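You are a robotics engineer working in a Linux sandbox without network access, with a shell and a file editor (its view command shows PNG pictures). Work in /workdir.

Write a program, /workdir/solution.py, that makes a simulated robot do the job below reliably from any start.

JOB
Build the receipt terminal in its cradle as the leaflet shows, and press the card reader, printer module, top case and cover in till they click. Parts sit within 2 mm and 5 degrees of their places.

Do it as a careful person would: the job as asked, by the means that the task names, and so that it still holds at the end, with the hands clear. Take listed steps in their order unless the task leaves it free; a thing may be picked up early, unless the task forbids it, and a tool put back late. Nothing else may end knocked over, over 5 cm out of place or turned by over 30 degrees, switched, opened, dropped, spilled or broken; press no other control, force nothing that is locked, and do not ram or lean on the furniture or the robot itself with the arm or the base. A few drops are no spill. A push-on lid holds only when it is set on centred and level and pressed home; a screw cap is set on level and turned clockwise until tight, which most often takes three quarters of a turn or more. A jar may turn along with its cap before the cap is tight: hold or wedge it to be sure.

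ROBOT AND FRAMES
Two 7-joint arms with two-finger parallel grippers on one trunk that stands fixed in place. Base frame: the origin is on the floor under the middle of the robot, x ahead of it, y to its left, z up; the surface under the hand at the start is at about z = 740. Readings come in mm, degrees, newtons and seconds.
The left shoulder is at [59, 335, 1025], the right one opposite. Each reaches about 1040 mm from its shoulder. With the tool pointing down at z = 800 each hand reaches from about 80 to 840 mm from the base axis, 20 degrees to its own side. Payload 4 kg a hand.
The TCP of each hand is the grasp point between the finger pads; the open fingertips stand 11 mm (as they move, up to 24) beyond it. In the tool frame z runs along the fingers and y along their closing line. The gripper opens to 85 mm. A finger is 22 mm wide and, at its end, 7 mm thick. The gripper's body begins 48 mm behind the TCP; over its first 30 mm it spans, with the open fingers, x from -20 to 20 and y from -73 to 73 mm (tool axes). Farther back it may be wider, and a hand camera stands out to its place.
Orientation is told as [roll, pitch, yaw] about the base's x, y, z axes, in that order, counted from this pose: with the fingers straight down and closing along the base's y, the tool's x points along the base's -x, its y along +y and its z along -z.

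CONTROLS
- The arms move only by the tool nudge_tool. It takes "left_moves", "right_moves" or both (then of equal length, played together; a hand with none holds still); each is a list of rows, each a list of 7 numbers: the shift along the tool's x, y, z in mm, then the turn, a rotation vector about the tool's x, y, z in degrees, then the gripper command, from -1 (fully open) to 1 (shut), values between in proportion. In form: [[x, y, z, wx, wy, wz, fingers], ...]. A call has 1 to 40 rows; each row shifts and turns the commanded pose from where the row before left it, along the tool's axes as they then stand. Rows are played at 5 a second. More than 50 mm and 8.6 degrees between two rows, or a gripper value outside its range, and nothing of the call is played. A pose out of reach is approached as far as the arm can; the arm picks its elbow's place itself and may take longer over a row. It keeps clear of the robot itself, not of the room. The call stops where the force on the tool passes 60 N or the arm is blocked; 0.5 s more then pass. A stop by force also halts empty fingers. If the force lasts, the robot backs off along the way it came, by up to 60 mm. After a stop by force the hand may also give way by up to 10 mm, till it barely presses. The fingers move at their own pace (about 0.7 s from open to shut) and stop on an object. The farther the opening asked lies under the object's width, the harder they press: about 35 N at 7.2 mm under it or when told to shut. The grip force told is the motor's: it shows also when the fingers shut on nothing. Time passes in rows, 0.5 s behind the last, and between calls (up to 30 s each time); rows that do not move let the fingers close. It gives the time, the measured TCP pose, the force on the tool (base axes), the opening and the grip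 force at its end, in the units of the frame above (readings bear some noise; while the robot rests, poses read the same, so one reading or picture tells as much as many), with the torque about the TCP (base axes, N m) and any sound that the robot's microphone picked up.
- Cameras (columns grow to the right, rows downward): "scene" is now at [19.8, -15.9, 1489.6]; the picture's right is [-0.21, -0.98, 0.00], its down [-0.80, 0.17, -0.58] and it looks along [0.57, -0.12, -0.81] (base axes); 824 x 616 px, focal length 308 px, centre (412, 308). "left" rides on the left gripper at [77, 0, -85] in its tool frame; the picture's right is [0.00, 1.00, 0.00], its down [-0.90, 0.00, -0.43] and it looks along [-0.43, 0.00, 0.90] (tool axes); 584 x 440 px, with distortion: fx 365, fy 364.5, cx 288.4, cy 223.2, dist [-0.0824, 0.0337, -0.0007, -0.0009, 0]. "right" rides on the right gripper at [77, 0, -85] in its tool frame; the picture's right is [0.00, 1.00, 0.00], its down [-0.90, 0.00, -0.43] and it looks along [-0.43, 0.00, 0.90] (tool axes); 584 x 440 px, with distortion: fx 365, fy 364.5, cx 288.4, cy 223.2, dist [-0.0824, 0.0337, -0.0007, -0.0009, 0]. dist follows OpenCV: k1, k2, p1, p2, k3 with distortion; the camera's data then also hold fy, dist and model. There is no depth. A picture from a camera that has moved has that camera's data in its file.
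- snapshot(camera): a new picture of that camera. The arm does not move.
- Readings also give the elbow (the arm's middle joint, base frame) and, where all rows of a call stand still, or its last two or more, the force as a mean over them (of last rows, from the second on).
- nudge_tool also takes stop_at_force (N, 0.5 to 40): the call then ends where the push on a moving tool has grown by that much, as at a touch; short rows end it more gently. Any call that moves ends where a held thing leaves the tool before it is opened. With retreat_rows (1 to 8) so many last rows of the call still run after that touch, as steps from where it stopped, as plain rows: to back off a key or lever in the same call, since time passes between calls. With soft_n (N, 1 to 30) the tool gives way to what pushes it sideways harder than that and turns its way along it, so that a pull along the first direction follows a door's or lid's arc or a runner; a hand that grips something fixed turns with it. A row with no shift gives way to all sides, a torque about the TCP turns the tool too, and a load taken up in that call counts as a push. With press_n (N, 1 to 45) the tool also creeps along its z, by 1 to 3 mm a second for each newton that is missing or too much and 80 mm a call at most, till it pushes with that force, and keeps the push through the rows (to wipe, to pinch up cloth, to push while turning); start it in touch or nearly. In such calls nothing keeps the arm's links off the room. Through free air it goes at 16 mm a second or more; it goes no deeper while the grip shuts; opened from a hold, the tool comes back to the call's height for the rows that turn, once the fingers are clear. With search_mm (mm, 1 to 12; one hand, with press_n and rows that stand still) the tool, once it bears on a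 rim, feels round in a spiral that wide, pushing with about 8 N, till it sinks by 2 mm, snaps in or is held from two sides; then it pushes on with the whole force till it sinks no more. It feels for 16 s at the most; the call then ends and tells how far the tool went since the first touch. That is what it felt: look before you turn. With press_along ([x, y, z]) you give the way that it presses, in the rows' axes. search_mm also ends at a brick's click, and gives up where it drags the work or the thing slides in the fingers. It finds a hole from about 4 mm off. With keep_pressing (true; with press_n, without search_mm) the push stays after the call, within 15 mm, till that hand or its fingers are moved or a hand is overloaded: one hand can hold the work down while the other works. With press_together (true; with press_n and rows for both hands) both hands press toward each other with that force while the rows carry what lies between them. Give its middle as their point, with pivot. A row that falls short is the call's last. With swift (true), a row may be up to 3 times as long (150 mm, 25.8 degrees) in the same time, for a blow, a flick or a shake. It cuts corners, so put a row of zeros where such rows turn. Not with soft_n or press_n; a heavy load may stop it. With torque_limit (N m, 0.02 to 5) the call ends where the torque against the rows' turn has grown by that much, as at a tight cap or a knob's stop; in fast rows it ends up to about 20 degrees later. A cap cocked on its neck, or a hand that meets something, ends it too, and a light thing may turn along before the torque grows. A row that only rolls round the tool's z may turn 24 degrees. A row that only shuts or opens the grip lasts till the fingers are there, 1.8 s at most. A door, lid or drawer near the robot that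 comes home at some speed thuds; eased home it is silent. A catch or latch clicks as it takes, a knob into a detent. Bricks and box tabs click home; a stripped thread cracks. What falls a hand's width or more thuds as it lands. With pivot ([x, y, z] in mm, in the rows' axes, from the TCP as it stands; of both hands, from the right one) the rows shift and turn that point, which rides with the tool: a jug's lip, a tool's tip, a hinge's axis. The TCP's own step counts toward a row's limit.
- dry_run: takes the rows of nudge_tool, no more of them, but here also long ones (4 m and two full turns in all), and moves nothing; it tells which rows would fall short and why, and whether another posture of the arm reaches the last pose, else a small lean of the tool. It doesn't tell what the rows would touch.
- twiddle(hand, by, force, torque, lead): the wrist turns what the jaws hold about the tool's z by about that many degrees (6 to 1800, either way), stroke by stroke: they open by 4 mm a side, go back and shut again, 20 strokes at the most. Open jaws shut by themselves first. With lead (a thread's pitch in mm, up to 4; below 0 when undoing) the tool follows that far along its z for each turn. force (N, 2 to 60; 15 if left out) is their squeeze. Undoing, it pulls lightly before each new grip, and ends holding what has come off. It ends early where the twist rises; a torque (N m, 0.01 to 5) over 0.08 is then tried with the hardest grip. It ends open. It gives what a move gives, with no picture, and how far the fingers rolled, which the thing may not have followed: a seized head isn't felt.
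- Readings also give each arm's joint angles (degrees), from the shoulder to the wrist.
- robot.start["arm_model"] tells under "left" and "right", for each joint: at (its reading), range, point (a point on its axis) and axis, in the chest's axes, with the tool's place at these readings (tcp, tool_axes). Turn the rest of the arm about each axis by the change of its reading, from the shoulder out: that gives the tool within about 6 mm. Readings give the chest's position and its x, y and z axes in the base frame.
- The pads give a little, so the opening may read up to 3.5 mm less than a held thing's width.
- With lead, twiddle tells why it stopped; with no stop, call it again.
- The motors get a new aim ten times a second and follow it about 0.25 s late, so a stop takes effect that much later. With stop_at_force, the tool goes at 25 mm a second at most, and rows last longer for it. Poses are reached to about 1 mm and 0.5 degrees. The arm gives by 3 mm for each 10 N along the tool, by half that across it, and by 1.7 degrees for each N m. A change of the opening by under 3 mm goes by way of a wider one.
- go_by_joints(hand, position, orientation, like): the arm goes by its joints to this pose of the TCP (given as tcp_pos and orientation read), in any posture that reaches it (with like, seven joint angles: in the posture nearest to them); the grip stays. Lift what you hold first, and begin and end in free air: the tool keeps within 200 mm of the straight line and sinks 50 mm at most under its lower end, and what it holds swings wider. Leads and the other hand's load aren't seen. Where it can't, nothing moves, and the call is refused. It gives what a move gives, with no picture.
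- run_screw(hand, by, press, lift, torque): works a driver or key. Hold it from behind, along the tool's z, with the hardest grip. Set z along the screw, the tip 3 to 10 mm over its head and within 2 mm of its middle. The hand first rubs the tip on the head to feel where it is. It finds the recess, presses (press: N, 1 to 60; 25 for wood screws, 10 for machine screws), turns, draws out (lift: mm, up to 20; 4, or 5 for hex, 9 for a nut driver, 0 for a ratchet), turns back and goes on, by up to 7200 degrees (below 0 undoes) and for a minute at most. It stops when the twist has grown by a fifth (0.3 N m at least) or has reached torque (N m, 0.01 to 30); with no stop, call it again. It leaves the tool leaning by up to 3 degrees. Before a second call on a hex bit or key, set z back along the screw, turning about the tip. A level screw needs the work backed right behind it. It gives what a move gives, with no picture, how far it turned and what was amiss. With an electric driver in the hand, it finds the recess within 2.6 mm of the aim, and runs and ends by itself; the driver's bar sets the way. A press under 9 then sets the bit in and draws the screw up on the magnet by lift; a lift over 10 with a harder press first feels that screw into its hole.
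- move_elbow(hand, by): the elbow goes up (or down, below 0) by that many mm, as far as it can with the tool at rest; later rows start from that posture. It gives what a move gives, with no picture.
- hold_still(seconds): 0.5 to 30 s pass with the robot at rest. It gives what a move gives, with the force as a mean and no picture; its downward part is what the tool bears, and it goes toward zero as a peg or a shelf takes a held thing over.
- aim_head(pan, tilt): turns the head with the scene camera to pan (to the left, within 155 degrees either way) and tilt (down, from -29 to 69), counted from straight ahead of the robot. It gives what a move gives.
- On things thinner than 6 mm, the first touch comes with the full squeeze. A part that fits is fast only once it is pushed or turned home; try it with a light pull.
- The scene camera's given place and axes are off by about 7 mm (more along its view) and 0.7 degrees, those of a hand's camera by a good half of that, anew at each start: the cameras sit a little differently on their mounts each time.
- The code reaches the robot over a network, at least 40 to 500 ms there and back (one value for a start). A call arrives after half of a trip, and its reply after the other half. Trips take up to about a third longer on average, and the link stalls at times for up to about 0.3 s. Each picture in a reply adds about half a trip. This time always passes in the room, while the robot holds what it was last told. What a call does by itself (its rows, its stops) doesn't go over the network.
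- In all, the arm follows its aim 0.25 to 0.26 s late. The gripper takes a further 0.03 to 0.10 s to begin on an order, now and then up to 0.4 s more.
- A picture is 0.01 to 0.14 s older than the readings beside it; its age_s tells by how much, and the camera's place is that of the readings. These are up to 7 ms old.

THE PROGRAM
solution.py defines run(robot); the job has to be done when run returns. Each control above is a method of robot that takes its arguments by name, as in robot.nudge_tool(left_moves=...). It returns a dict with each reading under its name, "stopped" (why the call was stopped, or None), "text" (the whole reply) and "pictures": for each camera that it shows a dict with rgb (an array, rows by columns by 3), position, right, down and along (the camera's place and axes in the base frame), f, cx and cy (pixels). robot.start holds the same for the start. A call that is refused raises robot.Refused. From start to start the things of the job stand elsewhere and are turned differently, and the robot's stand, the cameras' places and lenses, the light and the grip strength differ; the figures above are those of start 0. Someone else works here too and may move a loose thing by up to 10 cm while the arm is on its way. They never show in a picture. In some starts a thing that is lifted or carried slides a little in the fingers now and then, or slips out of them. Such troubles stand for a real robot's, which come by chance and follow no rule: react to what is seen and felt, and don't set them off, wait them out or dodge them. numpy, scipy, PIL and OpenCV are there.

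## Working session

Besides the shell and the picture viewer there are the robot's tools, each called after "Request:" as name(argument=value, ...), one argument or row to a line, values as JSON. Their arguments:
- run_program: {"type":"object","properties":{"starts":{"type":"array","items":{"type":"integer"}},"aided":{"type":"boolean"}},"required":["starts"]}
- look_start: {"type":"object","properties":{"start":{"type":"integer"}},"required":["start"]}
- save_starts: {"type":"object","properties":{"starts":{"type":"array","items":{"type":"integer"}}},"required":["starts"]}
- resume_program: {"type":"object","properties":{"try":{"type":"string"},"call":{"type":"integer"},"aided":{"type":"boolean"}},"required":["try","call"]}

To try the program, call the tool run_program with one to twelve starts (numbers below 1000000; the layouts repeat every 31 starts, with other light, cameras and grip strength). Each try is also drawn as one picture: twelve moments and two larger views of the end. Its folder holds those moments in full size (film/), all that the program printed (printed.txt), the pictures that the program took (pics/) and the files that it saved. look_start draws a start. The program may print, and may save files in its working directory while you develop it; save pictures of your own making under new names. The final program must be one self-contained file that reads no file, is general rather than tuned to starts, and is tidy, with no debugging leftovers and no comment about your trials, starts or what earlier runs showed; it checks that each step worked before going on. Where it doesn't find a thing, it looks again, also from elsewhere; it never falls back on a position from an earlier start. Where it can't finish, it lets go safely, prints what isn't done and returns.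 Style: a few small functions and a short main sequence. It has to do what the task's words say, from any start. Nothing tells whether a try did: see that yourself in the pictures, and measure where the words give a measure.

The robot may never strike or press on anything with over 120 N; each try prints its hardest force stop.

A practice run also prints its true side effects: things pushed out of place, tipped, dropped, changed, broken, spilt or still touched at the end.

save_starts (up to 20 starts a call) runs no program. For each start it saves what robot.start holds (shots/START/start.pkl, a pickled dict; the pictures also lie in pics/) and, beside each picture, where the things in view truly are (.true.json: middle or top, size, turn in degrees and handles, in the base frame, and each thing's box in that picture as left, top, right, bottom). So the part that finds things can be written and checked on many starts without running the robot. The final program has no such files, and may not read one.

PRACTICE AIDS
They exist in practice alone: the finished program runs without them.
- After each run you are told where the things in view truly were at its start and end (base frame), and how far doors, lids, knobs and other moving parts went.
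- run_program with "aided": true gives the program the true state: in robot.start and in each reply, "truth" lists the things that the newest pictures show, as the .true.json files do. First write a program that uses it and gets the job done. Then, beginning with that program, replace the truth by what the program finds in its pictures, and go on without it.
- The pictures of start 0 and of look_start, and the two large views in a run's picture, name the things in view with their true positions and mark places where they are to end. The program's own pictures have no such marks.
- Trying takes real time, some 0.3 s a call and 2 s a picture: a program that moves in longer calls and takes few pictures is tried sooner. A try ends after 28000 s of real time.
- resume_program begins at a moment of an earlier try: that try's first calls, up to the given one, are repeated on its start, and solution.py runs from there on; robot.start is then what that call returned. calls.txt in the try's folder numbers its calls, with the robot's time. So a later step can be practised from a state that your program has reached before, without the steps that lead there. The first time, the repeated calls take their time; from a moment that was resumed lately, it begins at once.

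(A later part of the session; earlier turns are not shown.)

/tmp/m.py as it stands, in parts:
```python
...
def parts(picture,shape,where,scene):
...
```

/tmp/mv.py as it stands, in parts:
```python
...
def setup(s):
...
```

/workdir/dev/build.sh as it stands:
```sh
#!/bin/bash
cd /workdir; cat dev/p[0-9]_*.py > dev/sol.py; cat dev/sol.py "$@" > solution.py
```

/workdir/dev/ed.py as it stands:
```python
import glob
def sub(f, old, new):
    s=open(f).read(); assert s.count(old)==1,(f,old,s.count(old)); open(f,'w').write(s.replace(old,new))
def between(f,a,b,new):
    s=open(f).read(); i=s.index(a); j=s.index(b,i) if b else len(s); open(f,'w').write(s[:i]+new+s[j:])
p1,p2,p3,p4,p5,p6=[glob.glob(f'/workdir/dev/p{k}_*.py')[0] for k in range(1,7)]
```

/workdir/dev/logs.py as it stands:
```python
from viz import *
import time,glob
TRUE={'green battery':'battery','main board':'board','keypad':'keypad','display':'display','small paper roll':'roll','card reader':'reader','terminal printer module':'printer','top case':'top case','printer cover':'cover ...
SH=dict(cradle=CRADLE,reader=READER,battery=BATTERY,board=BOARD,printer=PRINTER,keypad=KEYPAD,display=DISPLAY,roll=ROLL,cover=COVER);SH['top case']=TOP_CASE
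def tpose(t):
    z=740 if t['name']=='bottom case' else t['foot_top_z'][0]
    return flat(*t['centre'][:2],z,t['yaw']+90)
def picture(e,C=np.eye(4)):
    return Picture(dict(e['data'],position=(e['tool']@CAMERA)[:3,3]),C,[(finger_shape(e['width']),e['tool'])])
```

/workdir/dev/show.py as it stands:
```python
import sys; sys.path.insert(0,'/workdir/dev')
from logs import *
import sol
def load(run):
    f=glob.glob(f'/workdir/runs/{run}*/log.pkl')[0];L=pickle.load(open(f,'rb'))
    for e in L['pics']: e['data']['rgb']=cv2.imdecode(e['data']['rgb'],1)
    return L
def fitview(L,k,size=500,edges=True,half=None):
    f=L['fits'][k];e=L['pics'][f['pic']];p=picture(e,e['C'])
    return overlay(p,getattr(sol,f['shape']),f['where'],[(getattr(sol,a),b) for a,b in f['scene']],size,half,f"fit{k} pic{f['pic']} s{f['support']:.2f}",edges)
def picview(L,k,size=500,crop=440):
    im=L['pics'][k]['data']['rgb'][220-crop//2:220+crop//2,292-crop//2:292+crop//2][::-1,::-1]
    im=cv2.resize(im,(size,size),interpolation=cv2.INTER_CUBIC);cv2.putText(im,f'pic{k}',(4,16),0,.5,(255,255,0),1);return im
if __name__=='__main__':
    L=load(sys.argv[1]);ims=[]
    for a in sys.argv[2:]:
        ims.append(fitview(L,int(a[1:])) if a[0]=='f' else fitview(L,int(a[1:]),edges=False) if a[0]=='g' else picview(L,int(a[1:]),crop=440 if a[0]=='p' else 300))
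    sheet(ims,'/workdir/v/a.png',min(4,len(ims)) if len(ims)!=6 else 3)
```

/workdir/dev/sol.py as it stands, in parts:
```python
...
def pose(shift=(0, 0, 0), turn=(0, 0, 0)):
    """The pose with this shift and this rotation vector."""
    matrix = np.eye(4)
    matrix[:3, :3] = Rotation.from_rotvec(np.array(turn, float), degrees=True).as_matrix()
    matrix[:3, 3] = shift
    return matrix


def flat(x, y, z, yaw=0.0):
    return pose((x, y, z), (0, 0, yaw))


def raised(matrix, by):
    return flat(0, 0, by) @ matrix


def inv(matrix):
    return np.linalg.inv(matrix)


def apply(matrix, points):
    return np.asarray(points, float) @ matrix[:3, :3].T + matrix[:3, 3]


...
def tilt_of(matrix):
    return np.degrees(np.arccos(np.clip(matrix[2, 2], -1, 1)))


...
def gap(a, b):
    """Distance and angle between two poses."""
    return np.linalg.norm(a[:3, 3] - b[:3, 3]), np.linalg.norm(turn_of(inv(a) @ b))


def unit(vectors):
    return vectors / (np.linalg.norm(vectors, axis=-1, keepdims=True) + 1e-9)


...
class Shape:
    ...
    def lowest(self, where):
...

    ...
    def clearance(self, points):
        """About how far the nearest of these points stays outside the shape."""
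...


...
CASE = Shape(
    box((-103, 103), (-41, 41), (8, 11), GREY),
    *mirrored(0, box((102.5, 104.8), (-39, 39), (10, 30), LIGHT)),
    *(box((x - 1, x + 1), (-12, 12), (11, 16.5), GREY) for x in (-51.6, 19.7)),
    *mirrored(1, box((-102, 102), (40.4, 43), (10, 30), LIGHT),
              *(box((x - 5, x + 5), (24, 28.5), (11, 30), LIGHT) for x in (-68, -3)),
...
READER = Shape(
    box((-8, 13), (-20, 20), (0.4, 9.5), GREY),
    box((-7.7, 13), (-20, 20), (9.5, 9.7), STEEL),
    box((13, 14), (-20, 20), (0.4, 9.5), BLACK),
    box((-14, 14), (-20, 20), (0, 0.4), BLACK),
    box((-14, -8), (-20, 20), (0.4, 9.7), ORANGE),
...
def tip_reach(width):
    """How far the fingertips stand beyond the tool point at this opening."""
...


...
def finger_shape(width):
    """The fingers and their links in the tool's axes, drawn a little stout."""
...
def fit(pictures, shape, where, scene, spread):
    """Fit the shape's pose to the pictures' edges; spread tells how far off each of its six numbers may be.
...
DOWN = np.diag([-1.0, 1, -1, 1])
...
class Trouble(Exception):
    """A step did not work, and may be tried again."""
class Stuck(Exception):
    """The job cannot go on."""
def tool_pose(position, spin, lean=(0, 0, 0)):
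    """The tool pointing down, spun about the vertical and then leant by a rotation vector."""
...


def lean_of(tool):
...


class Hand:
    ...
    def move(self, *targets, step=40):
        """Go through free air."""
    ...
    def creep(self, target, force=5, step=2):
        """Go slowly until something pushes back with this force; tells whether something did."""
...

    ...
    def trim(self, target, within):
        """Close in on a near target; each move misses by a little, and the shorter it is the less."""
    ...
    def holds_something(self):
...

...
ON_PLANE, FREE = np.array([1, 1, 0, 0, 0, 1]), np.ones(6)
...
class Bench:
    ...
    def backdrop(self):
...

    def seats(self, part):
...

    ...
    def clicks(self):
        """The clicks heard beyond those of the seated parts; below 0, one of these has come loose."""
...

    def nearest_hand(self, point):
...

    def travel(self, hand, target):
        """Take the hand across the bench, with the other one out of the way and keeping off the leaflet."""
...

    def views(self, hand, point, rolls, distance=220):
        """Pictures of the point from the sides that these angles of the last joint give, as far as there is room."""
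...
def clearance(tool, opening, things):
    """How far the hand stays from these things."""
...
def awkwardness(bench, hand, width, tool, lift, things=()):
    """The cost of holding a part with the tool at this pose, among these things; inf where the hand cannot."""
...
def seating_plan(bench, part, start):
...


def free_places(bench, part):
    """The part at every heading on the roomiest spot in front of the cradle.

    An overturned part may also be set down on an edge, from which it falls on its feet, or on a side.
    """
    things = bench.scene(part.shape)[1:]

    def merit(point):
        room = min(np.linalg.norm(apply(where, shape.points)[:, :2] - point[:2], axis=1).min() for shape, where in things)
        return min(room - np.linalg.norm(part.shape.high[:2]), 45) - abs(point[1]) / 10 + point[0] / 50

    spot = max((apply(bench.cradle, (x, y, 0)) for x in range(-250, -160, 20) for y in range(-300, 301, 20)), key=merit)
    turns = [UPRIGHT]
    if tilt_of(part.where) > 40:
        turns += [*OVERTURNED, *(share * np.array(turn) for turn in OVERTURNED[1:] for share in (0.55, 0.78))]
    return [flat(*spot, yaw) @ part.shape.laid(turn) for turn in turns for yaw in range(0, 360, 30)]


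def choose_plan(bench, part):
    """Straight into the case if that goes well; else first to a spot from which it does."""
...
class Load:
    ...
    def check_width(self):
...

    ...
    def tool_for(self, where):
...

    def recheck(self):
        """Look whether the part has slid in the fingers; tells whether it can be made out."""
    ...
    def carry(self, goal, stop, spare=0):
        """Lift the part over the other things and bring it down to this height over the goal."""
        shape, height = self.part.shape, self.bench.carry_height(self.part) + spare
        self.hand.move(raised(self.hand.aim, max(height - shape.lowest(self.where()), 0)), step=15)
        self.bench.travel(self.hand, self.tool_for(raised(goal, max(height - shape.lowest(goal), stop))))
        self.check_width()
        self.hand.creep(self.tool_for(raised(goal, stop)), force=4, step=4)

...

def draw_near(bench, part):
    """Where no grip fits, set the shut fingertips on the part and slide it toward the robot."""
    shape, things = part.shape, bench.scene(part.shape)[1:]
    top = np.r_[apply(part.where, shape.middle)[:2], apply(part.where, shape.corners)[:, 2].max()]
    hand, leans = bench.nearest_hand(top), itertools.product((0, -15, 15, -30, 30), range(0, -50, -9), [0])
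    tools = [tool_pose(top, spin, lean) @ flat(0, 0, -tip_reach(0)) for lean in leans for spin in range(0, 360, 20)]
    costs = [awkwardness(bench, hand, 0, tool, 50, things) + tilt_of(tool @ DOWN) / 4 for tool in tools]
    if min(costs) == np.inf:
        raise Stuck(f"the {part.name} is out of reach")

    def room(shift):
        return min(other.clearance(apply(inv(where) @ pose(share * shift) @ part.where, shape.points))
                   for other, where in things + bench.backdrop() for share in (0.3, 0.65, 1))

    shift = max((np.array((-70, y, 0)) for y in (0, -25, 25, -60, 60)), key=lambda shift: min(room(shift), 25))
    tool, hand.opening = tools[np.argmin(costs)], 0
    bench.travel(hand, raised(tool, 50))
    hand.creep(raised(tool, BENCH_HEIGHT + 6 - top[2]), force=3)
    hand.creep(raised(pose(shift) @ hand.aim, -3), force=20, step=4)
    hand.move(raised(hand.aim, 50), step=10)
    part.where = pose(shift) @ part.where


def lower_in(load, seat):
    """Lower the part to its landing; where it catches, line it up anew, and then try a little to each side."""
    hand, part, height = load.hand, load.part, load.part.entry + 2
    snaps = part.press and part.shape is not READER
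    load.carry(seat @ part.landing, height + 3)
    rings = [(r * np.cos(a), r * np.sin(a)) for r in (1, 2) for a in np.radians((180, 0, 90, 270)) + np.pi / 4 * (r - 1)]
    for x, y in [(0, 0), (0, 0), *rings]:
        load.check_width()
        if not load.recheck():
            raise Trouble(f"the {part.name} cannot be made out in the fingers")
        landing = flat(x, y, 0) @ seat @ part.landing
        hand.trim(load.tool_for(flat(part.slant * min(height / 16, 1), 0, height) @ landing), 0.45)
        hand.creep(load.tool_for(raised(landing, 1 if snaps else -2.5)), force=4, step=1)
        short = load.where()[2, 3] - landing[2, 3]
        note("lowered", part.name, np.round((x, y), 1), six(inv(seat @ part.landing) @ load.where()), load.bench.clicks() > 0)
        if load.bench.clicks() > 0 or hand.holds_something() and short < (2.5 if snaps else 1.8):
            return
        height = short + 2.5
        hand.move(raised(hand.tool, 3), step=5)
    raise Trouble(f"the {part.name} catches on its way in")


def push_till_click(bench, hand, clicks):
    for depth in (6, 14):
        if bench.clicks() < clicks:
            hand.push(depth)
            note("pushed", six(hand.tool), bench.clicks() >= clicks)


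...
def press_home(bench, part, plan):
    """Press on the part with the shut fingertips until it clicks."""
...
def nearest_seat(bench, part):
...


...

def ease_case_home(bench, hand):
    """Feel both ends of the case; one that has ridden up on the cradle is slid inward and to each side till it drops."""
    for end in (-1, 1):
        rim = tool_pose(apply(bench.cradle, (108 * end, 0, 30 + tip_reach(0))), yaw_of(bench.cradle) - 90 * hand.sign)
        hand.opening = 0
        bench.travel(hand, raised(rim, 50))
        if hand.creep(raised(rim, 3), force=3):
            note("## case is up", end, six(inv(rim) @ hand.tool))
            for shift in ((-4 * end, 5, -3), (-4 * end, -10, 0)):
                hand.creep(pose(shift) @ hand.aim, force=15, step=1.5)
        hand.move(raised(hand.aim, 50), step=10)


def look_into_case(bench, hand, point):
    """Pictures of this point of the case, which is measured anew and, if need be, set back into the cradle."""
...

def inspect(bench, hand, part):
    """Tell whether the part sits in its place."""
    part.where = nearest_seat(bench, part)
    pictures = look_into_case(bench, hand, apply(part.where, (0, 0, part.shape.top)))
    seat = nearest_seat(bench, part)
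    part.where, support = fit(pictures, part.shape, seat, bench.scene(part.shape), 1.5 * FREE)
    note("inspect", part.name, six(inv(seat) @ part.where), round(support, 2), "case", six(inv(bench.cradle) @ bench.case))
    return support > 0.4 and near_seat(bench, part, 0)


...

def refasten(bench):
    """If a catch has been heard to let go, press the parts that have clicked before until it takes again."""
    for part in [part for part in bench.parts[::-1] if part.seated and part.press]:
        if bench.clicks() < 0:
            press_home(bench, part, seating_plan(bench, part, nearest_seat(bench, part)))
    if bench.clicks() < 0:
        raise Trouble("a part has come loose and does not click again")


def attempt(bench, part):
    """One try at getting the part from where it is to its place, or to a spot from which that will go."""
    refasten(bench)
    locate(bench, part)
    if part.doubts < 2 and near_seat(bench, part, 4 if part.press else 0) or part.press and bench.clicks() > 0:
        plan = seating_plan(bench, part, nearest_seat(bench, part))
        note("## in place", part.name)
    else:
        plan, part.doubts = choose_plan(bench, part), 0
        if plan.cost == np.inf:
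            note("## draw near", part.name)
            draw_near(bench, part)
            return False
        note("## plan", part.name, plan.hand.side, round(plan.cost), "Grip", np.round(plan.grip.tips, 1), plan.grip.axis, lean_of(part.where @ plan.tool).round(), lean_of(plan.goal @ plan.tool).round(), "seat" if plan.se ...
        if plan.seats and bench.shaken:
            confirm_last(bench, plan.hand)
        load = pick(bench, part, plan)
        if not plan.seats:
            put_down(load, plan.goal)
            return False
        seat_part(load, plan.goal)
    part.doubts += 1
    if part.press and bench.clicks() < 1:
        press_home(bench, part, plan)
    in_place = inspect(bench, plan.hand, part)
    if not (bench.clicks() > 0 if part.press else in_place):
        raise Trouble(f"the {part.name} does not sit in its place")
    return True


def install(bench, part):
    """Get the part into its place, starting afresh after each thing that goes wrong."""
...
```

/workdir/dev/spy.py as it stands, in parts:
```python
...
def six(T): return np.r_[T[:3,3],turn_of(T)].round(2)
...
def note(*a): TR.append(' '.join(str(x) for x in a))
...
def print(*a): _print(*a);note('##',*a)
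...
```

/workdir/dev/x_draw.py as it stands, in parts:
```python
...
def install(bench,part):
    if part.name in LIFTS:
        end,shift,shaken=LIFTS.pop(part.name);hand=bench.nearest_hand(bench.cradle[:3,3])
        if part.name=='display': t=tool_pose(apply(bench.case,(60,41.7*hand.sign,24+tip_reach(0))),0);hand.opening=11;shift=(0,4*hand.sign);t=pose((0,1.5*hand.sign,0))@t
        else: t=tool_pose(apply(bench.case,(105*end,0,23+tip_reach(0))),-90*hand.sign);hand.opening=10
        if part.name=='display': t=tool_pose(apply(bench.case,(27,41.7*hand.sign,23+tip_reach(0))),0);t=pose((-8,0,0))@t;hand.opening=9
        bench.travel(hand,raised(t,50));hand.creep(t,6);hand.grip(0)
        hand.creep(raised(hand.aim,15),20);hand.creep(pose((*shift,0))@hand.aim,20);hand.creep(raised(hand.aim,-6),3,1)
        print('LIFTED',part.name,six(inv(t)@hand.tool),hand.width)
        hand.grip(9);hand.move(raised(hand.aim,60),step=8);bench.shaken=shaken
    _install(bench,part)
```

```bash
cd /workdir; grep -v "  fit\| pic \|in hand" runs/025_start23/trace.txt | awk '/DRAWN battery/{print; exit} {b[NR]=$0} END{for(i=NR-14;i<NR;i++)print b[i]}' | cut -c1-170; echo; grep -B9 "DRAWN card" runs/025_start23/trace.txt | head -0; grep "stop_a=20\|stop_a=3 " runs/025_start*/trace.txt | head -22 | cut -c1-150;  grep -B1 -A4 "case is up" runs/025*/trace.txt | cut -c14-170 | head -90
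```

```text
## DRAWN battery [809. 197.] want [-70.   0.] got [-0. -0.  0.] 0 0
86 l 6 729.2 192.6 830.8 | 10.0 25.5 -157.5 F 0.3 0.5 0.5 w 0.0  
87 l 1 728.2 196.1 831.7 | 10.0 25.5 -157.5 F 0.0 -0.4 0.1 w 0.0  
88 l 10 746.6 189.8 863.9 | -1.2 2.6 143.2 F -0.4 0.1 0.3 w 85.0  
91 l 16 722.9 190.2 861.6 | -0.3 0.2 23.6 F 0.6 0.3 1.2 w 85.0  
close battery [741.55 198.01 740.     0.     0.   167.12] -0.0
94 l 8 723.7 149.4 923.8 | -2.8 0.2 83.6 F -0.3 0.3 -0.9 w 85.0  
97 l 24 735.1 246.0 926.9 | 3.0 -0.1 -96.5 F -0.2 0.2 -1.1 w 85.0  
   askewno 0 pics 22
askew battery [808.36 196.14 740.29  -0.91   1.3  -11.99] 0.85
level [808.91 196.43 740.     0.     0.   -12.17] 0.84
100 l 18 801.9 191.0 862.9 | -5.0 10.7 144.4 F 0.0 0.0 0.3 w 85.0  
103 l 20 773.2 193.3 856.8 | -5.0 -7.4 24.6 F -0.2 -0.1 0.5 w 85.0  
104 l 1 775.3 192.3 860.4 | -5.0 -7.5 24.6 F 0.2 -0.9 0.1 w 85.0  
close battery [808.61 196.58 740.     0.     0.   -12.13] 0.82

runs/025_start23/trace.txt:84 l 32 stop_a=3 798.6 195.7 784.4 | 10.0 25.5 -157.5 F -0.4 -0.4 0.9 w 0.0 FORCE 
runs/025_start23/trace.txt:85 l 18 stop_a=20 728.7 195.7 780.2 | 10.0 25.5 -157.5 F -1.9 0.1 0.0 w 0.0  
runs/025_start23/trace.txt:114 l 27 stop_a=3 700.8 266.4 775.7 | 9.7 25.2 -157.8 F -0.4 0.2 1.1 w 0.0 FORCE 
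runs/025_start23/trace.txt:115 l 18 stop_a=20 631.2 266.5 772.4 | 9.7 25.2 -157.8 F 0.3 -0.5 -0.2 w 0.0  
runs/025_start23/trace.txt:176 r 40 stop_a=3 691.4 -212.7 800.4 | 9.9 25.2 -157.6 F -0.3 0.7 -0.1 w 0.0 FORCE 
runs/025_start23/trace.txt:177 r 19 stop_a=20 622.7 -238.3 796.2 | 9.9 25.2 -157.6 F -0.1 0.9 -0.1 w 0.0  
runs/025_start23/trace.txt:205 l 38 stop_a=3 682.4 66.4 782.2 | 10.2 25.1 -157.9 F -0.6 0.1 0.8 w 0.1 FORCE 
runs/025_start23/trace.txt:206 l 19 stop_a=20 613.1 42.0 778.9 | 10.2 25.1 -157.8 F 0.6 0.4 0.7 w 0.1  
runs/025_start23/trace.txt:226 r 8 stop_a=20 488.7 -88.9 800.9 | 0.1 -0.1 90.2 F 0.2 -0.5 -1.4 w 3.2  
runs/025_start23/trace.txt:227 r 3 stop_a=20 485.7 -88.6 801.7 | 0.1 -0.1 90.1 F 0.5 -0.4 -1.8 w 3.2  
runs/025_start23/trace.txt:228 r 7 stop_a=3 484.9 -88.5 799.1 | 0.0 -0.2 90.3 F 0.1 2.3 2.0 w 3.2 FORCE 
runs/025_start23/trace.txt:247 l 24 stop_a=3 486.0 -90.0 805.0 | 0.0 0.2 -90.1 F 0.3 1.0 1.1 w 0.0 FORCE 
runs/025_start23/trace.txt:348 l 3 stop_a=3 365.3 90.0 776.4 | -3.4 1.0 -90.1 F -0.4 -0.7 0.1 w 27.7  
runs/025_start23/trace.txt:397 l 19 stop_a=3 515.0 -87.5 784.4 | -0.1 0.2 -90.6 F -0.1 0.1 1.7 w 0.0 FORCE snap
runs/025_start23/trace.txt:411 r 8 stop_a=20 487.8 -90.6 799.4 | 0.2 -0.4 89.9 F 0.7 -0.3 -1.0 w 3.2  
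runs/025_start23/trace.txt:412 r 3 stop_a=20 488.5 -85.8 799.4 | 0.1 -0.2 89.1 F 0.4 -1.9 -0.7 w 3.2  
runs/025_start23/trace.txt:413 r 7 stop_a=3 488.3 -86.5 797.2 | 0.1 -0.3 89.3 F 0.1 -1.7 0.5 w 3.2 FORCE 
runs/025_start23/trace.txt:513 l 2 stop_a=3 333.0 82.6 782.9 | -0.5 18.6 -149.5 F -0.1 0.1 -0.6 w 37.9  
runs/025_start23/trace.txt:599 r 8 stop_a=20 698.5 -88.3 801.3 | -0.3 0.1 90.1 F -0.9 -0.4 -1.1 w 3.3  
runs/025_start23/trace.txt:600 r 3 stop_a=20 701.2 -91.6 801.7 | -0.3 0.0 89.7 F -0.4 0.7 -2.0 w 3.3  
runs/025_start23/trace.txt:601 r 7 stop_a=3 701.4 -89.9 797.1 | -0.3 0.1 90.0 F 0.7 2.7 0.9 w 3.3 FORCE 
runs/025_start23/trace.txt:652 l 3 stop_a=3 344.8 129.1 768.7 | 0.1 -1.4 -180.0 F 0.1 0.0 -0.6 w 55.9  
t23/trace.txt-247 l 24 stop_a=3 486.0 -90.0 805.0 | 0.0 0.2 -90.1 F 0.3 1.0 1.1 w 0.0 FORCE 
t23/trace.txt:## case is up -1 [ -0.24  -0.78 -11.1   -0.     0.2    0.05]
t23/trace.txt-248 l 5 stop_a=15 490.8 -86.6 804.7 | 0.0 -0.1 -90.2 F -1.4 -1.9 3.8 w 0.0  
t23/trace.txt-249 l 8 stop_a=15 495.1 -92.9 804.2 | -0.1 0.4 -90.0 F -1.6 2.9 4.9 w 0.0  
t23/trace.txt-250 l 6 493.8 -95.7 851.6 | -0.1 0.3 -90.0 F 0.3 -0.1 0.4 w 0.0  
t23/trace.txt-251 l 6 650.4 -88.6 844.1 | 0.0 0.0 -89.7 F 0.6 0.6 0.0 w 0.0  

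t69/trace.txt-177 l 24 stop_a=3 485.8 9.3 805.0 | -0.1 -0.2 -90.1 F -0.8 0.4 0.3 w 0.1 FORCE 
t69/trace.txt:## case is up -1 [ -1.1   -1.24 -11.1    0.1   -0.2    0.03]
t69/trace.txt-178 l 5 stop_a=15 490.5 12.6 804.8 | -0.1 -0.4 -90.2 F -1.5 -1.8 4.5 w 0.1  
t69/trace.txt-179 l 8 stop_a=15 495.5 7.0 804.3 | 0.0 -0.1 -90.0 F -1.0 2.5 4.7 w 0.1  
t69/trace.txt-180 l 6 493.4 4.4 852.0 | 0.0 -0.2 -90.1 F 0.0 -0.4 -0.7 w 0.1  
t69/trace.txt-181 l 6 700.8 9.9 843.4 | -0.3 0.0 -90.2 F -0.8 0.4 0.1 w 0.1  

t69/trace.txt-293 l 24 stop_a=3 487.0 10.5 804.9 | 0.0 0.2 -90.2 F -0.3 0.5 0.8 w 0.0 FORCE 
t69/trace.txt:## case is up -1 [  0.1   -0.05 -11.    -0.     0.2    0.13]
t69/trace.txt-294 l 5 stop_a=15 490.8 15.3 801.1 | -0.1 0.2 -90.2 F -0.2 0.2 -1.1 w 0.0  
t69/trace.txt-295 l 8 stop_a=15 495.1 5.8 801.8 | 0.0 0.3 -90.2 F 0.3 0.0 -0.4 w 0.0  
t69/trace.txt-296 l 6 495.3 6.2 851.9 | 0.0 0.2 -90.2 F -0.4 0.2 0.7 w 0.0  
t69/trace.txt-297 l 6 703.9 11.4 842.7 | -0.3 0.1 -90.2 F -0.3 -0.2 0.3 w 0.0  

t69/trace.txt-466 l 24 stop_a=3 487.7 11.2 804.9 | 0.4 0.1 -90.4 F -0.2 -0.2 0.7 w 0.1 FORCE 
t69/trace.txt:## case is up -1 [  0.8    0.65 -11.    -0.4    0.1    0.33]
t69/trace.txt-467 l 5 stop_a=15 490.8 16.6 801.4 | 0.4 0.1 -90.4 F 0.3 0.1 0.4 w 0.1  
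t69/trace.txt-468 l 8 stop_a=15 494.6 7.1 801.5 | 0.4 0.1 -90.4 F 0.1 0.3 0.6 w 0.1  
t69/trace.txt-469 l 6 494.4 6.9 850.5 | 0.4 0.0 -90.4 F -0.2 -0.4 0.1 w 0.1  
t69/trace.txt-470 l 6 702.6 9.2 840.6 | -0.2 0.0 -90.0 F -0.1 -0.5 -0.6 w 0.1  

t69/trace.txt-622 l 24 stop_a=3 703.1 9.7 806.1 | 0.2 -0.1 -89.9 F 0.9 0.3 0.5 w 0.1 FORCE 
t69/trace.txt:## case is up 1 [ -0.43   0.06 -12.2   -0.2   -0.1   -0.17]
t69/trace.txt-623 l 5 stop_a=15 699.1 15.9 804.8 | 0.2 -0.1 -89.9 F -0.4 0.3 2.1 w 0.1  
t69/trace.txt-624 l 8 stop_a=15 695.6 6.6 804.5 | 0.3 0.0 -89.9 F 0.3 -0.1 2.6 w 0.1  
t69/trace.txt-625 l 6 694.8 5.3 852.3 | 0.2 -0.1 -90.0 F 0.3 0.1 -0.5 w 0.1  
t69/trace.txt-626 l 19 569.6 -7.2 899.4 | 0.0 -0.1 121.7 F -0.4 -0.5 0.2 w 85.4  

t69/trace.txt-706 l 24 stop_a=3 702.3 9.5 805.0 | 0.0 0.0 -90.2 F 0.1 -1.0 1.4 w 0.1 FORCE 
t69/trace.txt:## case is up 1 [ -0.63  -0.74 -11.1    0.     0.     0.13]
t69/trace.txt-707 l 5 stop_a=15 698.9 13.9 804.8 | 0.3 -0.1 -90.3 F 0.4 -0.7 3.8 w 0.1  
t69/trace.txt-708 l 8 stop_a=15 696.5 6.9 804.7 | 0.2 0.1 -90.1 F 1.1 2.2 3.4 w 0.1  
t69/trace.txt-709 l 6 695.5 4.4 851.8 | 0.1 0.0 -90.1 F -0.5 0.1 0.3 w 0.1  
t69/trace.txt-710 l 19 591.0 -9.1 892.8 | 0.0 0.1 122.8 F -0.2 -0.3 0.1 w 85.3  

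t69/trace.txt-928 r 24 stop_a=3 487.0 10.8 803.7 | 0.0 -0.1 89.8 F 0.1 0.0 0.2 w 0.0 FORCE 
t69/trace.txt:## case is up -1 [-0.4   0.05 -9.8   0.   -0.1   0.13]
t69/trace.txt-929 r 5 stop_a=15 489.3 12.9 803.5 | 0.2 -0.1 89.7 F -6.0 -3.5 9.0 w 0.0  
t69/trace.txt-930 r 8 stop_a=15 489.5 10.0 803.8 | 0.3 -0.6 90.3 F -8.7 5.0 7.3 w 0.0  
t69/trace.txt-931 r 6 494.6 5.8 850.6 | 0.0 -0.1 89.8 F 0.1 -0.1 0.2 w 0.0  
t69/trace.txt-932 r 6 700.3 7.7 842.9 | -0.1 0.2 90.0 F 0.3 0.6 0.2 w 0.0  

t69/trace.txt-934 r 24 stop_a=3 703.6 11.4 802.1 | 0.2 0.1 90.0 F -0.8 0.3 0.7 w 0.0 FORCE 
t69/trace.txt:## case is up 1 [-1.27 -0.55 -8.2  -0.2   0.1  -0.07]
t69/trace.txt-935 r 5 stop_a=15 701.2 13.3 802.2 | 0.0 0.2 89.9 F 2.6 -2.7 4.9 w 0.0  
t69/trace.txt-936 r 8 stop_a=15 697.7 6.1 800.6 | -0.2 -0.2 90.0 F 5.9 1.4 1.2 w 0.0  pop
t69/trace.txt-937 r 6 695.8 4.9 849.7 | 0.3 -0.1 90.0 F 0.2 0.4 -0.7 w 0.0  
t69/trace.txt-938 r 19 536.5 29.7 910.4 | -0.3 0.3 -118.4 F 0.4 0.2 -0.2 w 85.0  
```

```bash
cd /workdir && grep "^##" runs/025_start69/trace.txt | cut -c1-150 | head -30; cat > /tmp/lift.py <<'P'
import sys,os; os.environ['OMP_NUM_THREADS']='1';os.environ['OPENBLAS_NUM_THREADS']='1';sys.path.insert(0,'/workdir/dev')
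from show import *
from multiprocessing import Pool
def one(r):
    L=load(r);out=[r]
    for f in L['fits']:
        if f['shape']!='CASE': continue
        P=[picture(e,e['C']) for e in L['pics'][f['pic']:f['pic']+2]];sc=[(getattr(sol,a),b) for a,b in f['scene']];cr=sc[1][1]
        W,s=fit(P,CASE,raised(cr,2),sc,(2,2,4,2.5,2,1))
        D=inv(cr)@W;top=max(apply(D,[(x,y,0) for x in(-100,100) for y in(-40,40)])[:,2])
        out.append(f"p{f['pic']}:{f['support']:.2f}/{s:.2f}/{top:.1f}")
    return ' '.join(out)
for o in Pool(2).imap(one,sys.argv[1:]): print(o)
P
python /tmp/lift.py 025_start69 025_start23 022_start65 024_start69 024_start73 022_start62
```

```text
## DRAWN printer module [820. 282.] want [-70.  25.] got [83. -4.  0.] 43 0
## DRAWN cover [ 710. -152.] want [-70.   0.] got [-0.  0.  0.] 0 0
## DRAWN keypad [ 677. -283.] want [-70.  60.] got [ 0. -0.  0.] 0 0
## LIFTED card reader [  1.1   -3.44 -11.5    0.    -0.3    0.1 ] 3.4
## plan card reader left 0 Grip [0.  0.  3.5] 0 [ 0. -0.  0.] [ 0. -0.  0.] seat
## case is up -1 [ -1.1   -1.24 -11.1    0.1   -0.2    0.03]
## Starting again: the card reader catches on its way in.
## plan card reader left 0 Grip [0.  0.  3.5] 0 [ 0. -0.  0.] [ 0. -0.  0.] seat
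## case is up -1 [  0.1   -0.05 -11.    -0.     0.2    0.13]
## LIFTED battery [  5.25  -0.37 -15.5   -0.     0.1    0.8 ] 3.2
## plan battery left 0 Grip [-7.   0.   7.5] 1 [ 0. -0.  0.] [ 0. -0.  0.] seat
## Starting again: the battery catches on its way in.
## plan battery left 0 Grip [-7.   0.   7.5] 1 [ 0. -0.  0.] [ 0. -0.  0.] seat
## case is up -1 [  0.8    0.65 -11.    -0.4    0.1    0.33]
## plan main board left 0 Grip [ 0  0 -4] 1 [ 0. -0.  0.] [ 0. -0.  0.] seat
## LIFTED printer module [ -3.32   3.49 -14.2    0.1    0.2    0.4 ] 3.2
## draw near printer module
## plan printer module left 19 Grip [-0.  -0.5 13. ] 0 [ 10. -22.   0.] [-0. -0.  0.] [365.07  -8.94 740.     0.     0.     0.  ]
## plan printer module left 3 Grip [ 1.5  0.  23. ] 1 [-0. -4.  0.] [-0. -4.  0.] seat
## case is up 1 [ -0.43   0.06 -12.2   -0.2   -0.1   -0.17]
## plan main board left 30 Grip [ 0.   0.  -0.7] 1 [-1. -1.  0.] [ 0.  2. -0.] [385.22 150.53 740.     0.     0.     0.  ]
## Starting again: the main board has slipped out.
## plan main board left 30 Grip [ 0.   0.  -0.7] 1 [-1. -1.  0.] [ 0.  2. -0.] [385.22 150.53 740.     0.     0.     0.  ]
## plan main board left 5 Grip [ 0.   0.  -0.7] 1 [ 0. -0.  0.] [ 0. -0.  0.] seat
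## case is up 1 [ -0.63  -0.74 -11.1    0.     0.     0.13]
## plan battery left 34 Grip [-17.    0.    6.5] 1 [ 0. -0.  0.] [ 3. -2.  0.] [ 424.87 -129.52  740.     -0.     -0.   -120.  ]
## plan battery right 0 Grip [-7.   0.   7.5] 1 [ 0. -0.  0.] [ 0. -0.  0.] seat
## plan keypad right 0 Grip [0.  0.  5.5] 0 [ 0. -0.  0.] [ 0. -0.  0.] seat
## LIFTED display [ -1.23   5.88 -15.1   -0.3    0.2   -0.1 ] 3.1
## plan display right 0 Grip [ 0.   0.  -0.7] 1 [ 0. -0.  0.] [ 0. -0.  0.] seat
025_start69 p45:0.36/0.80/11.0 p47:0.48/0.79/10.7 p65:0.48/0.80/10.3 p67:0.82/0.82/0.2 p72:0.79/0.80/0.6 p92:0.48/0.80/10.6 p94:0.82/0.82/0.2 p99:0.80/0.80/0.5 p107:0.79/0.79/0.3 p119:0.46/0.79/13.3 p121:0.43/0.78/11.4 p138:0.53/0.78/11.3 p140:0.54/0.79/11.1 p155:0.84/0.84/0.2 p160:0.80/0.80/-0.2 p166:0.81/0.79/0.8 p173:0.83/0.83/0.9 p183:0.46/0.78/12.0 p185:0.81/0.80/0.5
025_start23 p60:0.40/0.84/11.7 p64:0.61/0.84/10.6 p82:0.56/0.84/10.9 p88:0.86/0.86/-0.1 p108:0.60/0.84/10.7 p113:0.85/0.85/0.2 p120:0.84/0.85/0.3 p124:0.50/0.82/11.5 p151:0.48/0.85/11.0 p155:0.45/0.84/11.1 p159:0.53/0.84/11.2 p163:0.53/0.84/11.2 p167:0.53/0.85/11.3 p171:0.54/0.85/11.0 p175:0.55/0.85/10.8 p179:0.55/0.84/10.8 p183:0.54/0.86/11.2 p187:0.55/0.85/11.1
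022_start65 p25:0.33/0.82/11.5 p132:0.83/0.83/0.3 p139:0.82/0.82/0.1 p146:0.83/0.83/0.0 p153:0.81/0.82/0.5 p160:0.83/0.83/0.9 p168:0.80/0.79/1.4 p175:0.79/0.83/1.0 p182:0.72/0.72/2.3 p189:0.74/0.80/2.6
024_start69 p25:0.79/0.80/0.2 p32:0.80/0.80/0.1 p39:0.79/0.79/0.1 p45:0.79/0.80/0.3 p53:0.81/0.83/1.0 p68:0.80/0.80/0.5 p73:0.77/0.78/1.1 p80:0.81/0.83/4.9 p87:0.79/0.78/0.5 p97:0.96/0.95/3.9
024_start73 p25:0.83/0.83/0.1 p32:0.84/0.84/-0.0 p39:0.82/0.82/0.2 p46:0.82/0.82/0.2 p53:0.82/0.82/0.3 p68:0.82/0.84/0.0 p73:0.80/0.81/0.7 p81:0.85/0.86/2.5 p88:0.82/0.83/1.1 p95:0.96/0.98/4.8
022_start62 p33:0.83/0.84/0.1 p62:0.83/0.84/0.2 p69:0.79/0.79/0.4 p77:0.81/0.81/0.7 p87:0.79/0.80/0.6 p94:0.81/0.82/1.1 p104:0.80/0.83/0.5 p109:0.83/0.85/2.5 p116:0.79/0.84/3.0 p123:0.90/0.87/8.4
```

```bash
cd /workdir && PYTHONPATH=dev python - <<'P'
from ed import *
sub(p5,'''def free_places(''','''def shove_plan(bench, point, heading, things):
    """The cost, hand and pose with which the shut fingertips stand best behind a point, to push along this heading."""
    hand, options = bench.nearest_hand(point), []
    for back, turn, *lean in itertools.product((20, 34), (0, 180), range(-30, 31, 15), range(0, -50, -9), [0]):
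        tool = tool_pose(point - back * bearing(heading), heading + turn, lean) @ flat(0, 0, -tip_reach(0))
        tool = raised(tool, point[2] - finger_shape(0).lowest(tool))
        cost = awkwardness(bench, hand, 0, tool, 55, things) + tilt_of(tool @ DOWN) / 4 + back / 10
        options.append((cost, hand, tool))
    return min(options, key=lambda option: option[0])


def free_places(''')
sub(p1,'''def raised(''','''def bearing(yaw):
    return flat(0, 0, 0, yaw)[:3, 0]


def raised(''')
between(p6,'def draw_near','def lower_in','''def shove(bench, hand, tool, shift):
    """Set the shut fingertips down at this pose and push gently along the shift."""
    hand.opening = 0
    bench.travel(hand, raised(tool, 55))
    if not hand.creep(tool, force=4, step=3):
        hand.creep(pose(shift) @ tool, force=5, step=1.5)
    hand.move(pose(-3 * unit(shift)) @ hand.aim, raised(pose(-3 * unit(shift)) @ hand.aim, 55), step=10)


def draw_near(bench, part):
    """Where no grip fits, rake the part toward the robot."""
    shape, options = part.shape, []
    middle, corners = apply(part.where, shape.middle), apply(part.where, shape.corners)
    for heading in range(90, 271, 15):
        way = bearing(heading)
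        behind = np.r_[(middle + way * np.min((corners - middle) @ way))[:2], corners[:, 2].min() + 2]
        cost, hand, tool = shove_plan(bench, behind, heading, bench.scene()[1:])
        room = min(other.clearance(apply(inv(where) @ pose(length * way) @ part.where, shape.points))
                   for other, where in bench.scene(shape)[1:] + bench.backdrop() for length in (25, 50, 75))
        options.append((cost + abs(heading - 180) / 4 + 5 * max(12 - room, 0), hand, tool, way))
    cost, hand, tool, way = min(options, key=lambda option: option[0])
    if cost == np.inf:
        raise Stuck(f"the {part.name} is out of reach")
    note("## shove", round(cost), way.round(2), lean_of(tool).round())
    shove(bench, hand, tool, 80 * way)
    part.where = pose(55 * way) @ part.where


''')
between(p6,'def ease_case_home','def inspect','''def look_into_case(bench, hand, point, again=True):
    """Pictures of this point of the case, which is measured anew and, if it has ridden up on the cradle, nudged back."""
    pictures, scene = bench.views(hand, point, (20, 140), 230), bench.scene(CASE)
    case, support = fit(pictures, CASE, bench.case, scene, 0.6 * ON_PLANE)
    if again and fit(pictures, CASE, raised(bench.cradle, 2), scene, (2, 2, 4, 2.5, 2, 1))[1] > support + 0.14:
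        note("## case is up")
        for x, y, heading in ((-105, 0, 0), (105, 0, 180), (-85, 43, -90), (85, 43, -90), (85, -43, 90), (-85, -43, 90)):
            cost, *start = shove_plan(bench, apply(bench.cradle, (x, y, 22)), heading, scene[1:])
            if cost < 150:
                shove(bench, *start, 27 * bearing(heading))
        return look_into_case(bench, hand, point, False)
    if support > 0.4 and gap(case, bench.cradle)[0] < 2.5:
        bench.case = case
    return pictures


''')
between(p6,'    hand, part, height = load.hand, load.part, load.part.entry + 2','def push_till_click','''    hand, part = load.hand, load.part
    snaps = part.press and part.shape is not READER
    caught = load.carry(seat @ part.landing, part.entry + 5)
    rings = [r * bearing(angle + 45 * (r - 1)) for r in (1, 2) for angle in (180, 0, 90, 270)]
    for shift in [(0, 0, 0), (0, 0, 0), *rings]:
        if caught:
            hand.move(raised(hand.tool, 3), step=5)
        load.check_width()
        if not load.recheck():
            raise Trouble(f"the {part.name} cannot be made out in the fingers")
        landing = pose(shift) @ seat @ part.landing
        height = load.where()[2, 3] - landing[2, 3] - 0.5 if caught else part.entry + 2
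        if height > part.entry + 8:
            break
        hand.trim(load.tool_for(flat(part.slant * min(height / 16, 1), 0, height) @ landing), 0.45)
        hand.creep(load.tool_for(raised(landing, 1 if snaps else -2.5)), force=4, step=1)
        caught = load.where()[2, 3] - landing[2, 3] > (2.5 if snaps else 1.8)
        note("lowered", part.name, np.round(shift[:2], 1), six(inv(seat @ part.landing) @ load.where()), load.bench.clicks() > 0)
        if load.bench.clicks() > 0 or hand.holds_something() and not caught:
            return
    raise Trouble(f"the {part.name} catches on its way in")


''')
sub(p6,'''        """Lift the part over the other things and bring it down to this height over the goal."""''','''        """Lift the part over the other things and bring it down to this height over the goal; tells if it touches."""''')
sub(p6,"        self.hand.creep(self.tool_for(raised(goal, stop)), force=4, step=4)","        return self.hand.creep(self.tool_for(raised(goal, stop)), force=4, step=4)")
between(p6,'def refasten','def attempt','''def refasten(bench):
    """If a catch has been heard to let go, see to the parts that have clicked before until it takes again."""
    for part in [part for part in bench.parts[::-1] if part.seated and part.press]:
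        if bench.clicks() < 0:
            plan = seating_plan(bench, part, nearest_seat(bench, part))
            if inspect(bench, plan.hand, part):
                press_home(bench, part, plan)
            else:
                part.seated = False
                install(bench, part)
    if bench.clicks() < 0:
        raise Trouble("a part has come loose and does not click again")


''')
P
bash dev/build.sh dev/spy.py dev/x_draw.py; cat > /tmp/sv.py <<'P'
import sys; sys.path.insert(0,'/tmp')
from mv import *
import sol
sol.note=lambda *a:print('   ',*a)
sol.shove=lambda b,h,t,s:print('    shove',h.side,t[:3,3].round(),lean_of(t).round(),s.round())
for s,n,V,c,C in pickle.load(open('/tmp/mv.pkl','rb'))+[(7,'printer module',flat(885,280,740,20),99,None),(7,'printer module',flat(903,278,740,30),99,None)]:
    if c>90:
        b=setup(s)
        for p in b.parts:
            if p.name==n: break
            p.where=b.seats(p)[0]
        p.where=V
        for k in range(3):
            t=time.time();c=choose_plan(b,p).cost;print(s,n,p.where[:2,3].round(),c,round(time.time()-t))
            if c<np.inf: break
            t=time.time();draw_near(b,p);print(round(time.time()-t))
for s in (0,6,18,23):
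    b=setup(s);print(b.cradle[:2,3])
    for x, y, heading in ((-105, 0, 0), (105, 0, 180), (-85, 43, -90), (85, 43, -90), (85, -43, 90), (-85, -43, 90)):
        c,h,t=shove_plan(b, apply(b.cradle, (x, y, 22)), heading, b.scene(CASE)[1:]);print('  ',x,y,round(c,1),h.side,lean_of(t).round(),(t[:3,3]-b.cradle[:3,3]).round())
P
python /tmp/sv.py
```

```text
5 paper roll [935. 198.] inf 1
    ## shove 43 [0. 1. 0.] [-15. -36.   0.]
    shove left [921. 155. 770.] [-15. -36.   0.] [ 0. 80.  0.]
1
5 paper roll [935. 253.] 69.06402594534678 1
6 top case [ 866. -240.] inf 0
    ## shove 22 [-1.  0.  0.] [ 15. -36.   0.]
    shove right [ 937. -246.  771.] [ 15. -36.   0.] [-80.   0.   0.]
3
6 top case [ 811. -240.] inf 0
    ## shove 12 [-1.  0.  0.] [  0. -27.   0.]
    shove right [ 885. -240.  770.] [  0. -27.   0.] [-80.   0.   0.]
5
6 top case [ 756. -240.] 19.295198933397423 0
23 battery [856. 177.] inf 1
    ## shove 24 [-0.97 -0.26  0.  ] [-15. -36.   0.]
    shove left [908. 200. 771.] [-15. -36.   0.] [-77. -21.   0.]
2
23 battery [803. 163.] 38.75108308635198 1
7 printer module [885. 280.] inf 1
    ## shove 31 [-1.  0.  0.] [-30. -45.   0.]
    shove left [942. 290. 769.] [-30. -45.   0.] [-80.   0.   0.]
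2
7 printer module [830. 280.] 55.69956228984928 1
7 printer module [903. 278.] inf 1
    ## shove 108 [-1.  0.  0.] [-30. -45.   0.]
    shove left [949. 288. 769.] [-30. -45.   0.] [-80.   0.   0.]
1
7 printer module [848. 278.] 44.962456280260135 1
[ 595. -140.]
   -105 0 2.0 right [ 0. -0.  0.] [-125.    0.   47.]
   105 0 4.2 right [ 0. -9.  0.] [121.   0.  49.]
   -85 43 3.4 right [ 0. -0.  0.] [-85.  77.  47.]
   85 43 3.4 right [ 0. -0.  0.] [85. 77. 47.]
   85 -43 3.4 right [ 0. -0.  0.] [ 85. -77.  47.]
   -85 -43 3.4 right [ 0. -0.  0.] [-85. -77.  47.]
[695.  60.]
   -105 0 2.0 left [ 0. -0.  0.] [-125.    0.   47.]
   105 0 9.2 left [-15. -18.   0.] [118.   6.  51.]
   -85 43 3.4 left [ 0. -0.  0.] [-85.  77.  47.]
   85 43 7.8 left [-15.  -9.   0.] [81. 83. 50.]
   85 -43 19.3 left [ 15. -36.   0.] [ 71. -69.  50.]
   -85 -43 3.4 left [ 0. -0.  0.] [-85. -77.  47.]
[595. -40.]
   -105 0 2.0 right [ 0. -0.  0.] [-125.    0.   47.]
   105 0 4.2 right [ 0. -9.  0.] [121.   0.  49.]
   -85 43 3.4 left [ 0. -0.  0.] [-85.  77.  47.]
   85 43 5.6 left [ 0. -9.  0.] [81. 77. 48.]
   85 -43 3.4 right [ 0. -0.  0.] [ 85. -77.  47.]
   -85 -43 3.4 right [ 0. -0.  0.] [-85. -77.  47.]
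[595. -90.]
   -105 0 2.0 right [ 0. -0.  0.] [-125.    0.   47.]
   105 0 4.2 right [ 0. -9.  0.] [121.   0.  49.]
   -85 43 3.4 right [ 0. -0.  0.] [-85.  77.  47.]
   85 43 5.6 right [ 0. -9.  0.] [81. 77. 48.]
   85 -43 13.3 right [30. -9.  0.] [ 81. -75.  51.]
   -85 -43 3.4 right [ 0. -0.  0.] [-85. -77.  47.]
```

```bash
cd /workdir && PYTHONPATH=dev python - <<'P'
from ed import *
between(p5,'def shove_plan','def free_places','''def shove_plan(bench, point, heading, length, things):
    """The best way to set the shut fingertips down behind a point and move them so far past it: cost, hand, pose, shift."""
    hand, way, options = bench.nearest_hand(point), bearing(heading), []
    for back, turn, *lean in itertools.product((20, 34), (0, 180), range(-30, 31, 15), range(0, -50, -9), [0]):
        tool = tool_pose(point - back * way, heading + turn, lean) @ flat(0, 0, -tip_reach(0))
        tool = raised(tool, point[2] - finger_shape(0).lowest(tool))
        cost = awkwardness(bench, hand, 0, tool, 55, things) + tilt_of(tool @ DOWN) / 4 + back / 10
        options.append((cost, hand, tool, (back + length) * way))
    return min(options, key=lambda option: option[0])


''')
sub(p6,"cost, hand, tool = shove_plan(bench, behind, heading, bench.scene()[1:])","cost, *stroke = shove_plan(bench, behind, heading, 55, bench.scene()[1:])")
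sub(p6,"5 * max(12 - room, 0), hand, tool, way))\n    cost, hand, tool, way = min","5 * max(12 - room, 0), stroke, way))\n    cost, stroke, way = min")
sub(p6,"lean_of(tool).round())\n    shove(bench, hand, tool, 80 * way)\n    part.where = pose(55 * way)","lean_of(stroke[1]).round())\n    shove(bench, *stroke)\n    part.where = pose(60 * way)")
sub(p6,'''cost, *start = shove_plan(bench, apply(bench.cradle, (x, y, 22)), heading, scene[1:])
            if cost < 150:
                shove(bench, *start, 27 * bearing(heading))''','''cost, *stroke = shove_plan(bench, apply(bench.cradle, (x, y, 23.5)), heading, -8, scene[1:])
            if cost < 150:
                shove(bench, *stroke)''')
sub('dev/x_draw.py',"-125)","-110)")
sub('dev/x_draw.py',"shift=(0,4*hand.sign);","shift=(0,3*hand.sign);")
P
bash dev/build.sh dev/spy.py dev/x_draw.py; python -c "import solution"
```

```text
(no output)
```

Request:
run_program(
  starts=[69,23],
)

```text
start 69: the program ran to its end; ended at 2001 s after 937 calls; force stops 0; side effects: none; picture: runs/026_start69/film.png
truly, at the start (base frame, mm): green battery middle [406.0, -89.0, 749.0], turned 37.0 degrees; main board middle [643.0, 130.0, 757.0], turned -83.0 degrees; keypad middle [677.0, -284.0, 746.0], turned -175.0 degrees; display middle [605.0, -139.0, 745.0], turned -78.0 degrees; small paper roll middle [515.0, 222.0, 755.0], turned 175.0 degrees; card reader middle [616.0, 257.0, 745.0], turned 44.0 degrees; terminal printer module middle [819.0, 282.0, 756.0], turned -103.0 degrees; top case middle [528.0, -305.0, 756.0], turned -166.0 degrees; printer cover middle [710.0, -152.0, 757.0], turned -4.0 degrees; bottom case middle [595.0, 10.0, 765.0], turned -90.0 degrees; module nest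 middle [555.0, -525.0, 750.0], turned -86.0 degrees; board rest middle [643.0, 130.0, 747.0], turned 5.0 degrees; pink display cloth middle [844.0, -312.0, 760.0]
truly, at the end (base frame, mm): keypad middle [527.0, 11.0, 782.0], turned -90.0 degrees; display middle [592.0, 11.0, 781.0], turned -90.0 degrees; small paper roll middle [672.0, 11.0, 770.0], turned -90.0 degrees; terminal printer module middle [664.0, 11.0, 767.0], turned -90.0 degrees; top case middle [559.0, 11.0, 786.0], turned -90.0 degrees; printer cover middle [664.0, 11.0, 788.0], turned -90.0 degrees; module nest middle [555.0, -525.0, 750.0], turned -86.0 degrees; bare printer module middle [678.0, -570.0, 756.0], turned 82.0 degrees; roll rest middle [700.0, 280.0, 744.0], turned 0.0 degrees; board rest middle [643.0, 130.0, 747.0], turned 5.0 degrees
DRAWN printer module [820. 282.] want [-58. -16.] got [-68. -22.   0.] 13 0
DRAWN cover [ 710. -152.] want [-30.  52.] got [-9. 50.  0.] 9 0
DRAWN keypad [ 677. -283.] want [-30.  52.] got [-16.  45.   0.] 14 0
LIFTED card reader [  1.04  -3.8  -10.8    0.2   -0.1    0.  ] 3.3
LIFTED battery [  5.48  -0.71 -15.8   -0.1   -0.1    0.5 ] 3.6
Starting again: the battery catches on its way in.
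Starting again: the battery catches on its way in.
Starting again: the battery is not in the fingers.
Starting again: the left hand did not get to its place (stopped in row 1 (left hand): the held thing left the tool; the commanded pose is now the measured one).
Starting again: the battery has slipped out.
LIFTED printer module [ -1.56   2.31 -14.1   -0.1    0.3    0.1 ] 3.3
Starting again: the keypad is not in the fingers.
LIFTED display [ 0.13  2.92 -6.8  -0.2  -0.2  -0.1 ] 0.0
The terminal is built.

start 23: the program ran to its end; ended at 1988 s after 930 calls; force stops 0; side effects: none; picture: runs/026_start23/film.png
truly, at the start (base frame, mm): green battery middle [809.0, 196.0, 749.0], turned -102.0 degrees; main board middle [565.0, 137.0, 757.0], turned -97.0 degrees; keypad middle [528.0, -214.0, 746.0], turned -35.0 degrees; display middle [395.0, -11.0, 745.0], turned -148.0 degrees; small paper roll middle [497.0, 47.0, 755.0], turned 58.0 degrees; card reader middle [709.0, 266.0, 745.0], turned -155.0 degrees; terminal printer module middle [691.0, 65.0, 756.0], turned 13.0 degrees; top case middle [515.0, -356.0, 756.0], turned 132.0 degrees; printer cover middle [701.0, -213.0, 757.0], turned 90.0 degrees; board rest middle [565.0, 137.0, 747.0], turned -9.0 degrees; bottom case middle [595.0, -90.0, 765.0], turned -90.0 degrees; roll rest middle [700.0, 180.0, 744.0], turned 0.0 degrees; terminal leaflet middle [889.0, -90.0, 873.0], turned -90.0 degrees
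truly, at the end (base frame, mm): keypad middle [527.0, -90.0, 782.0], turned -90.0 degrees; display middle [592.0, -90.0, 781.0], turned 90.0 degrees; small paper roll middle [672.0, -90.0, 770.0], turned -90.0 degrees; terminal printer module middle [664.0, -90.0, 767.0], turned -90.0 degrees; top case middle [559.0, -90.0, 786.0], turned -90.0 degrees; printer cover middle [664.0, -90.0, 788.0], turned -90.0 degrees; module nest middle [555.0, -625.0, 750.0], turned -86.0 degrees; board rest middle [565.0, 137.0, 747.0], turned -9.0 degrees; bare printer module middle [678.0, -670.0, 756.0], turned 82.0 degrees; bottom case middle [594.0, -90.0, 765.0], turned -90.0 degrees
DRAWN battery [809. 197.] want [-60.   0.] got [-26.   0.   0.] 3 0
DRAWN card reader [709. 267.] want [-60.   0.] got [-53.  -4.   0.] -4 0
DRAWN cover [ 701. -213.] want [-60.   0.] got [-4.  0.  0.] 0 0
DRAWN printer module [691.  66.] want [-58. -16.] got [-69. -30.   0.] 16 0
LIFTED card reader [ -1.27   4.18 -12.9    0.     0.1   -0.1 ] 3.2
Starting again: the card reader does not sit in its place.
Starting again: the card reader does not sit in its place.
LIFTED battery [ -4.53  -0.02 -12.    -0.2   -0.1    0.9 ] 3.2
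Starting again: the battery catches on its way in.
Starting again: the battery catches on its way in.
LIFTED printer module [  4.7   -3.04 -16.4    0.1   -0.1    0.7 ] 3.0
LIFTED display [-0.37 -3.51 -6.8  -0.1  -0.    0.2 ] 0.0
The terminal is built.
```

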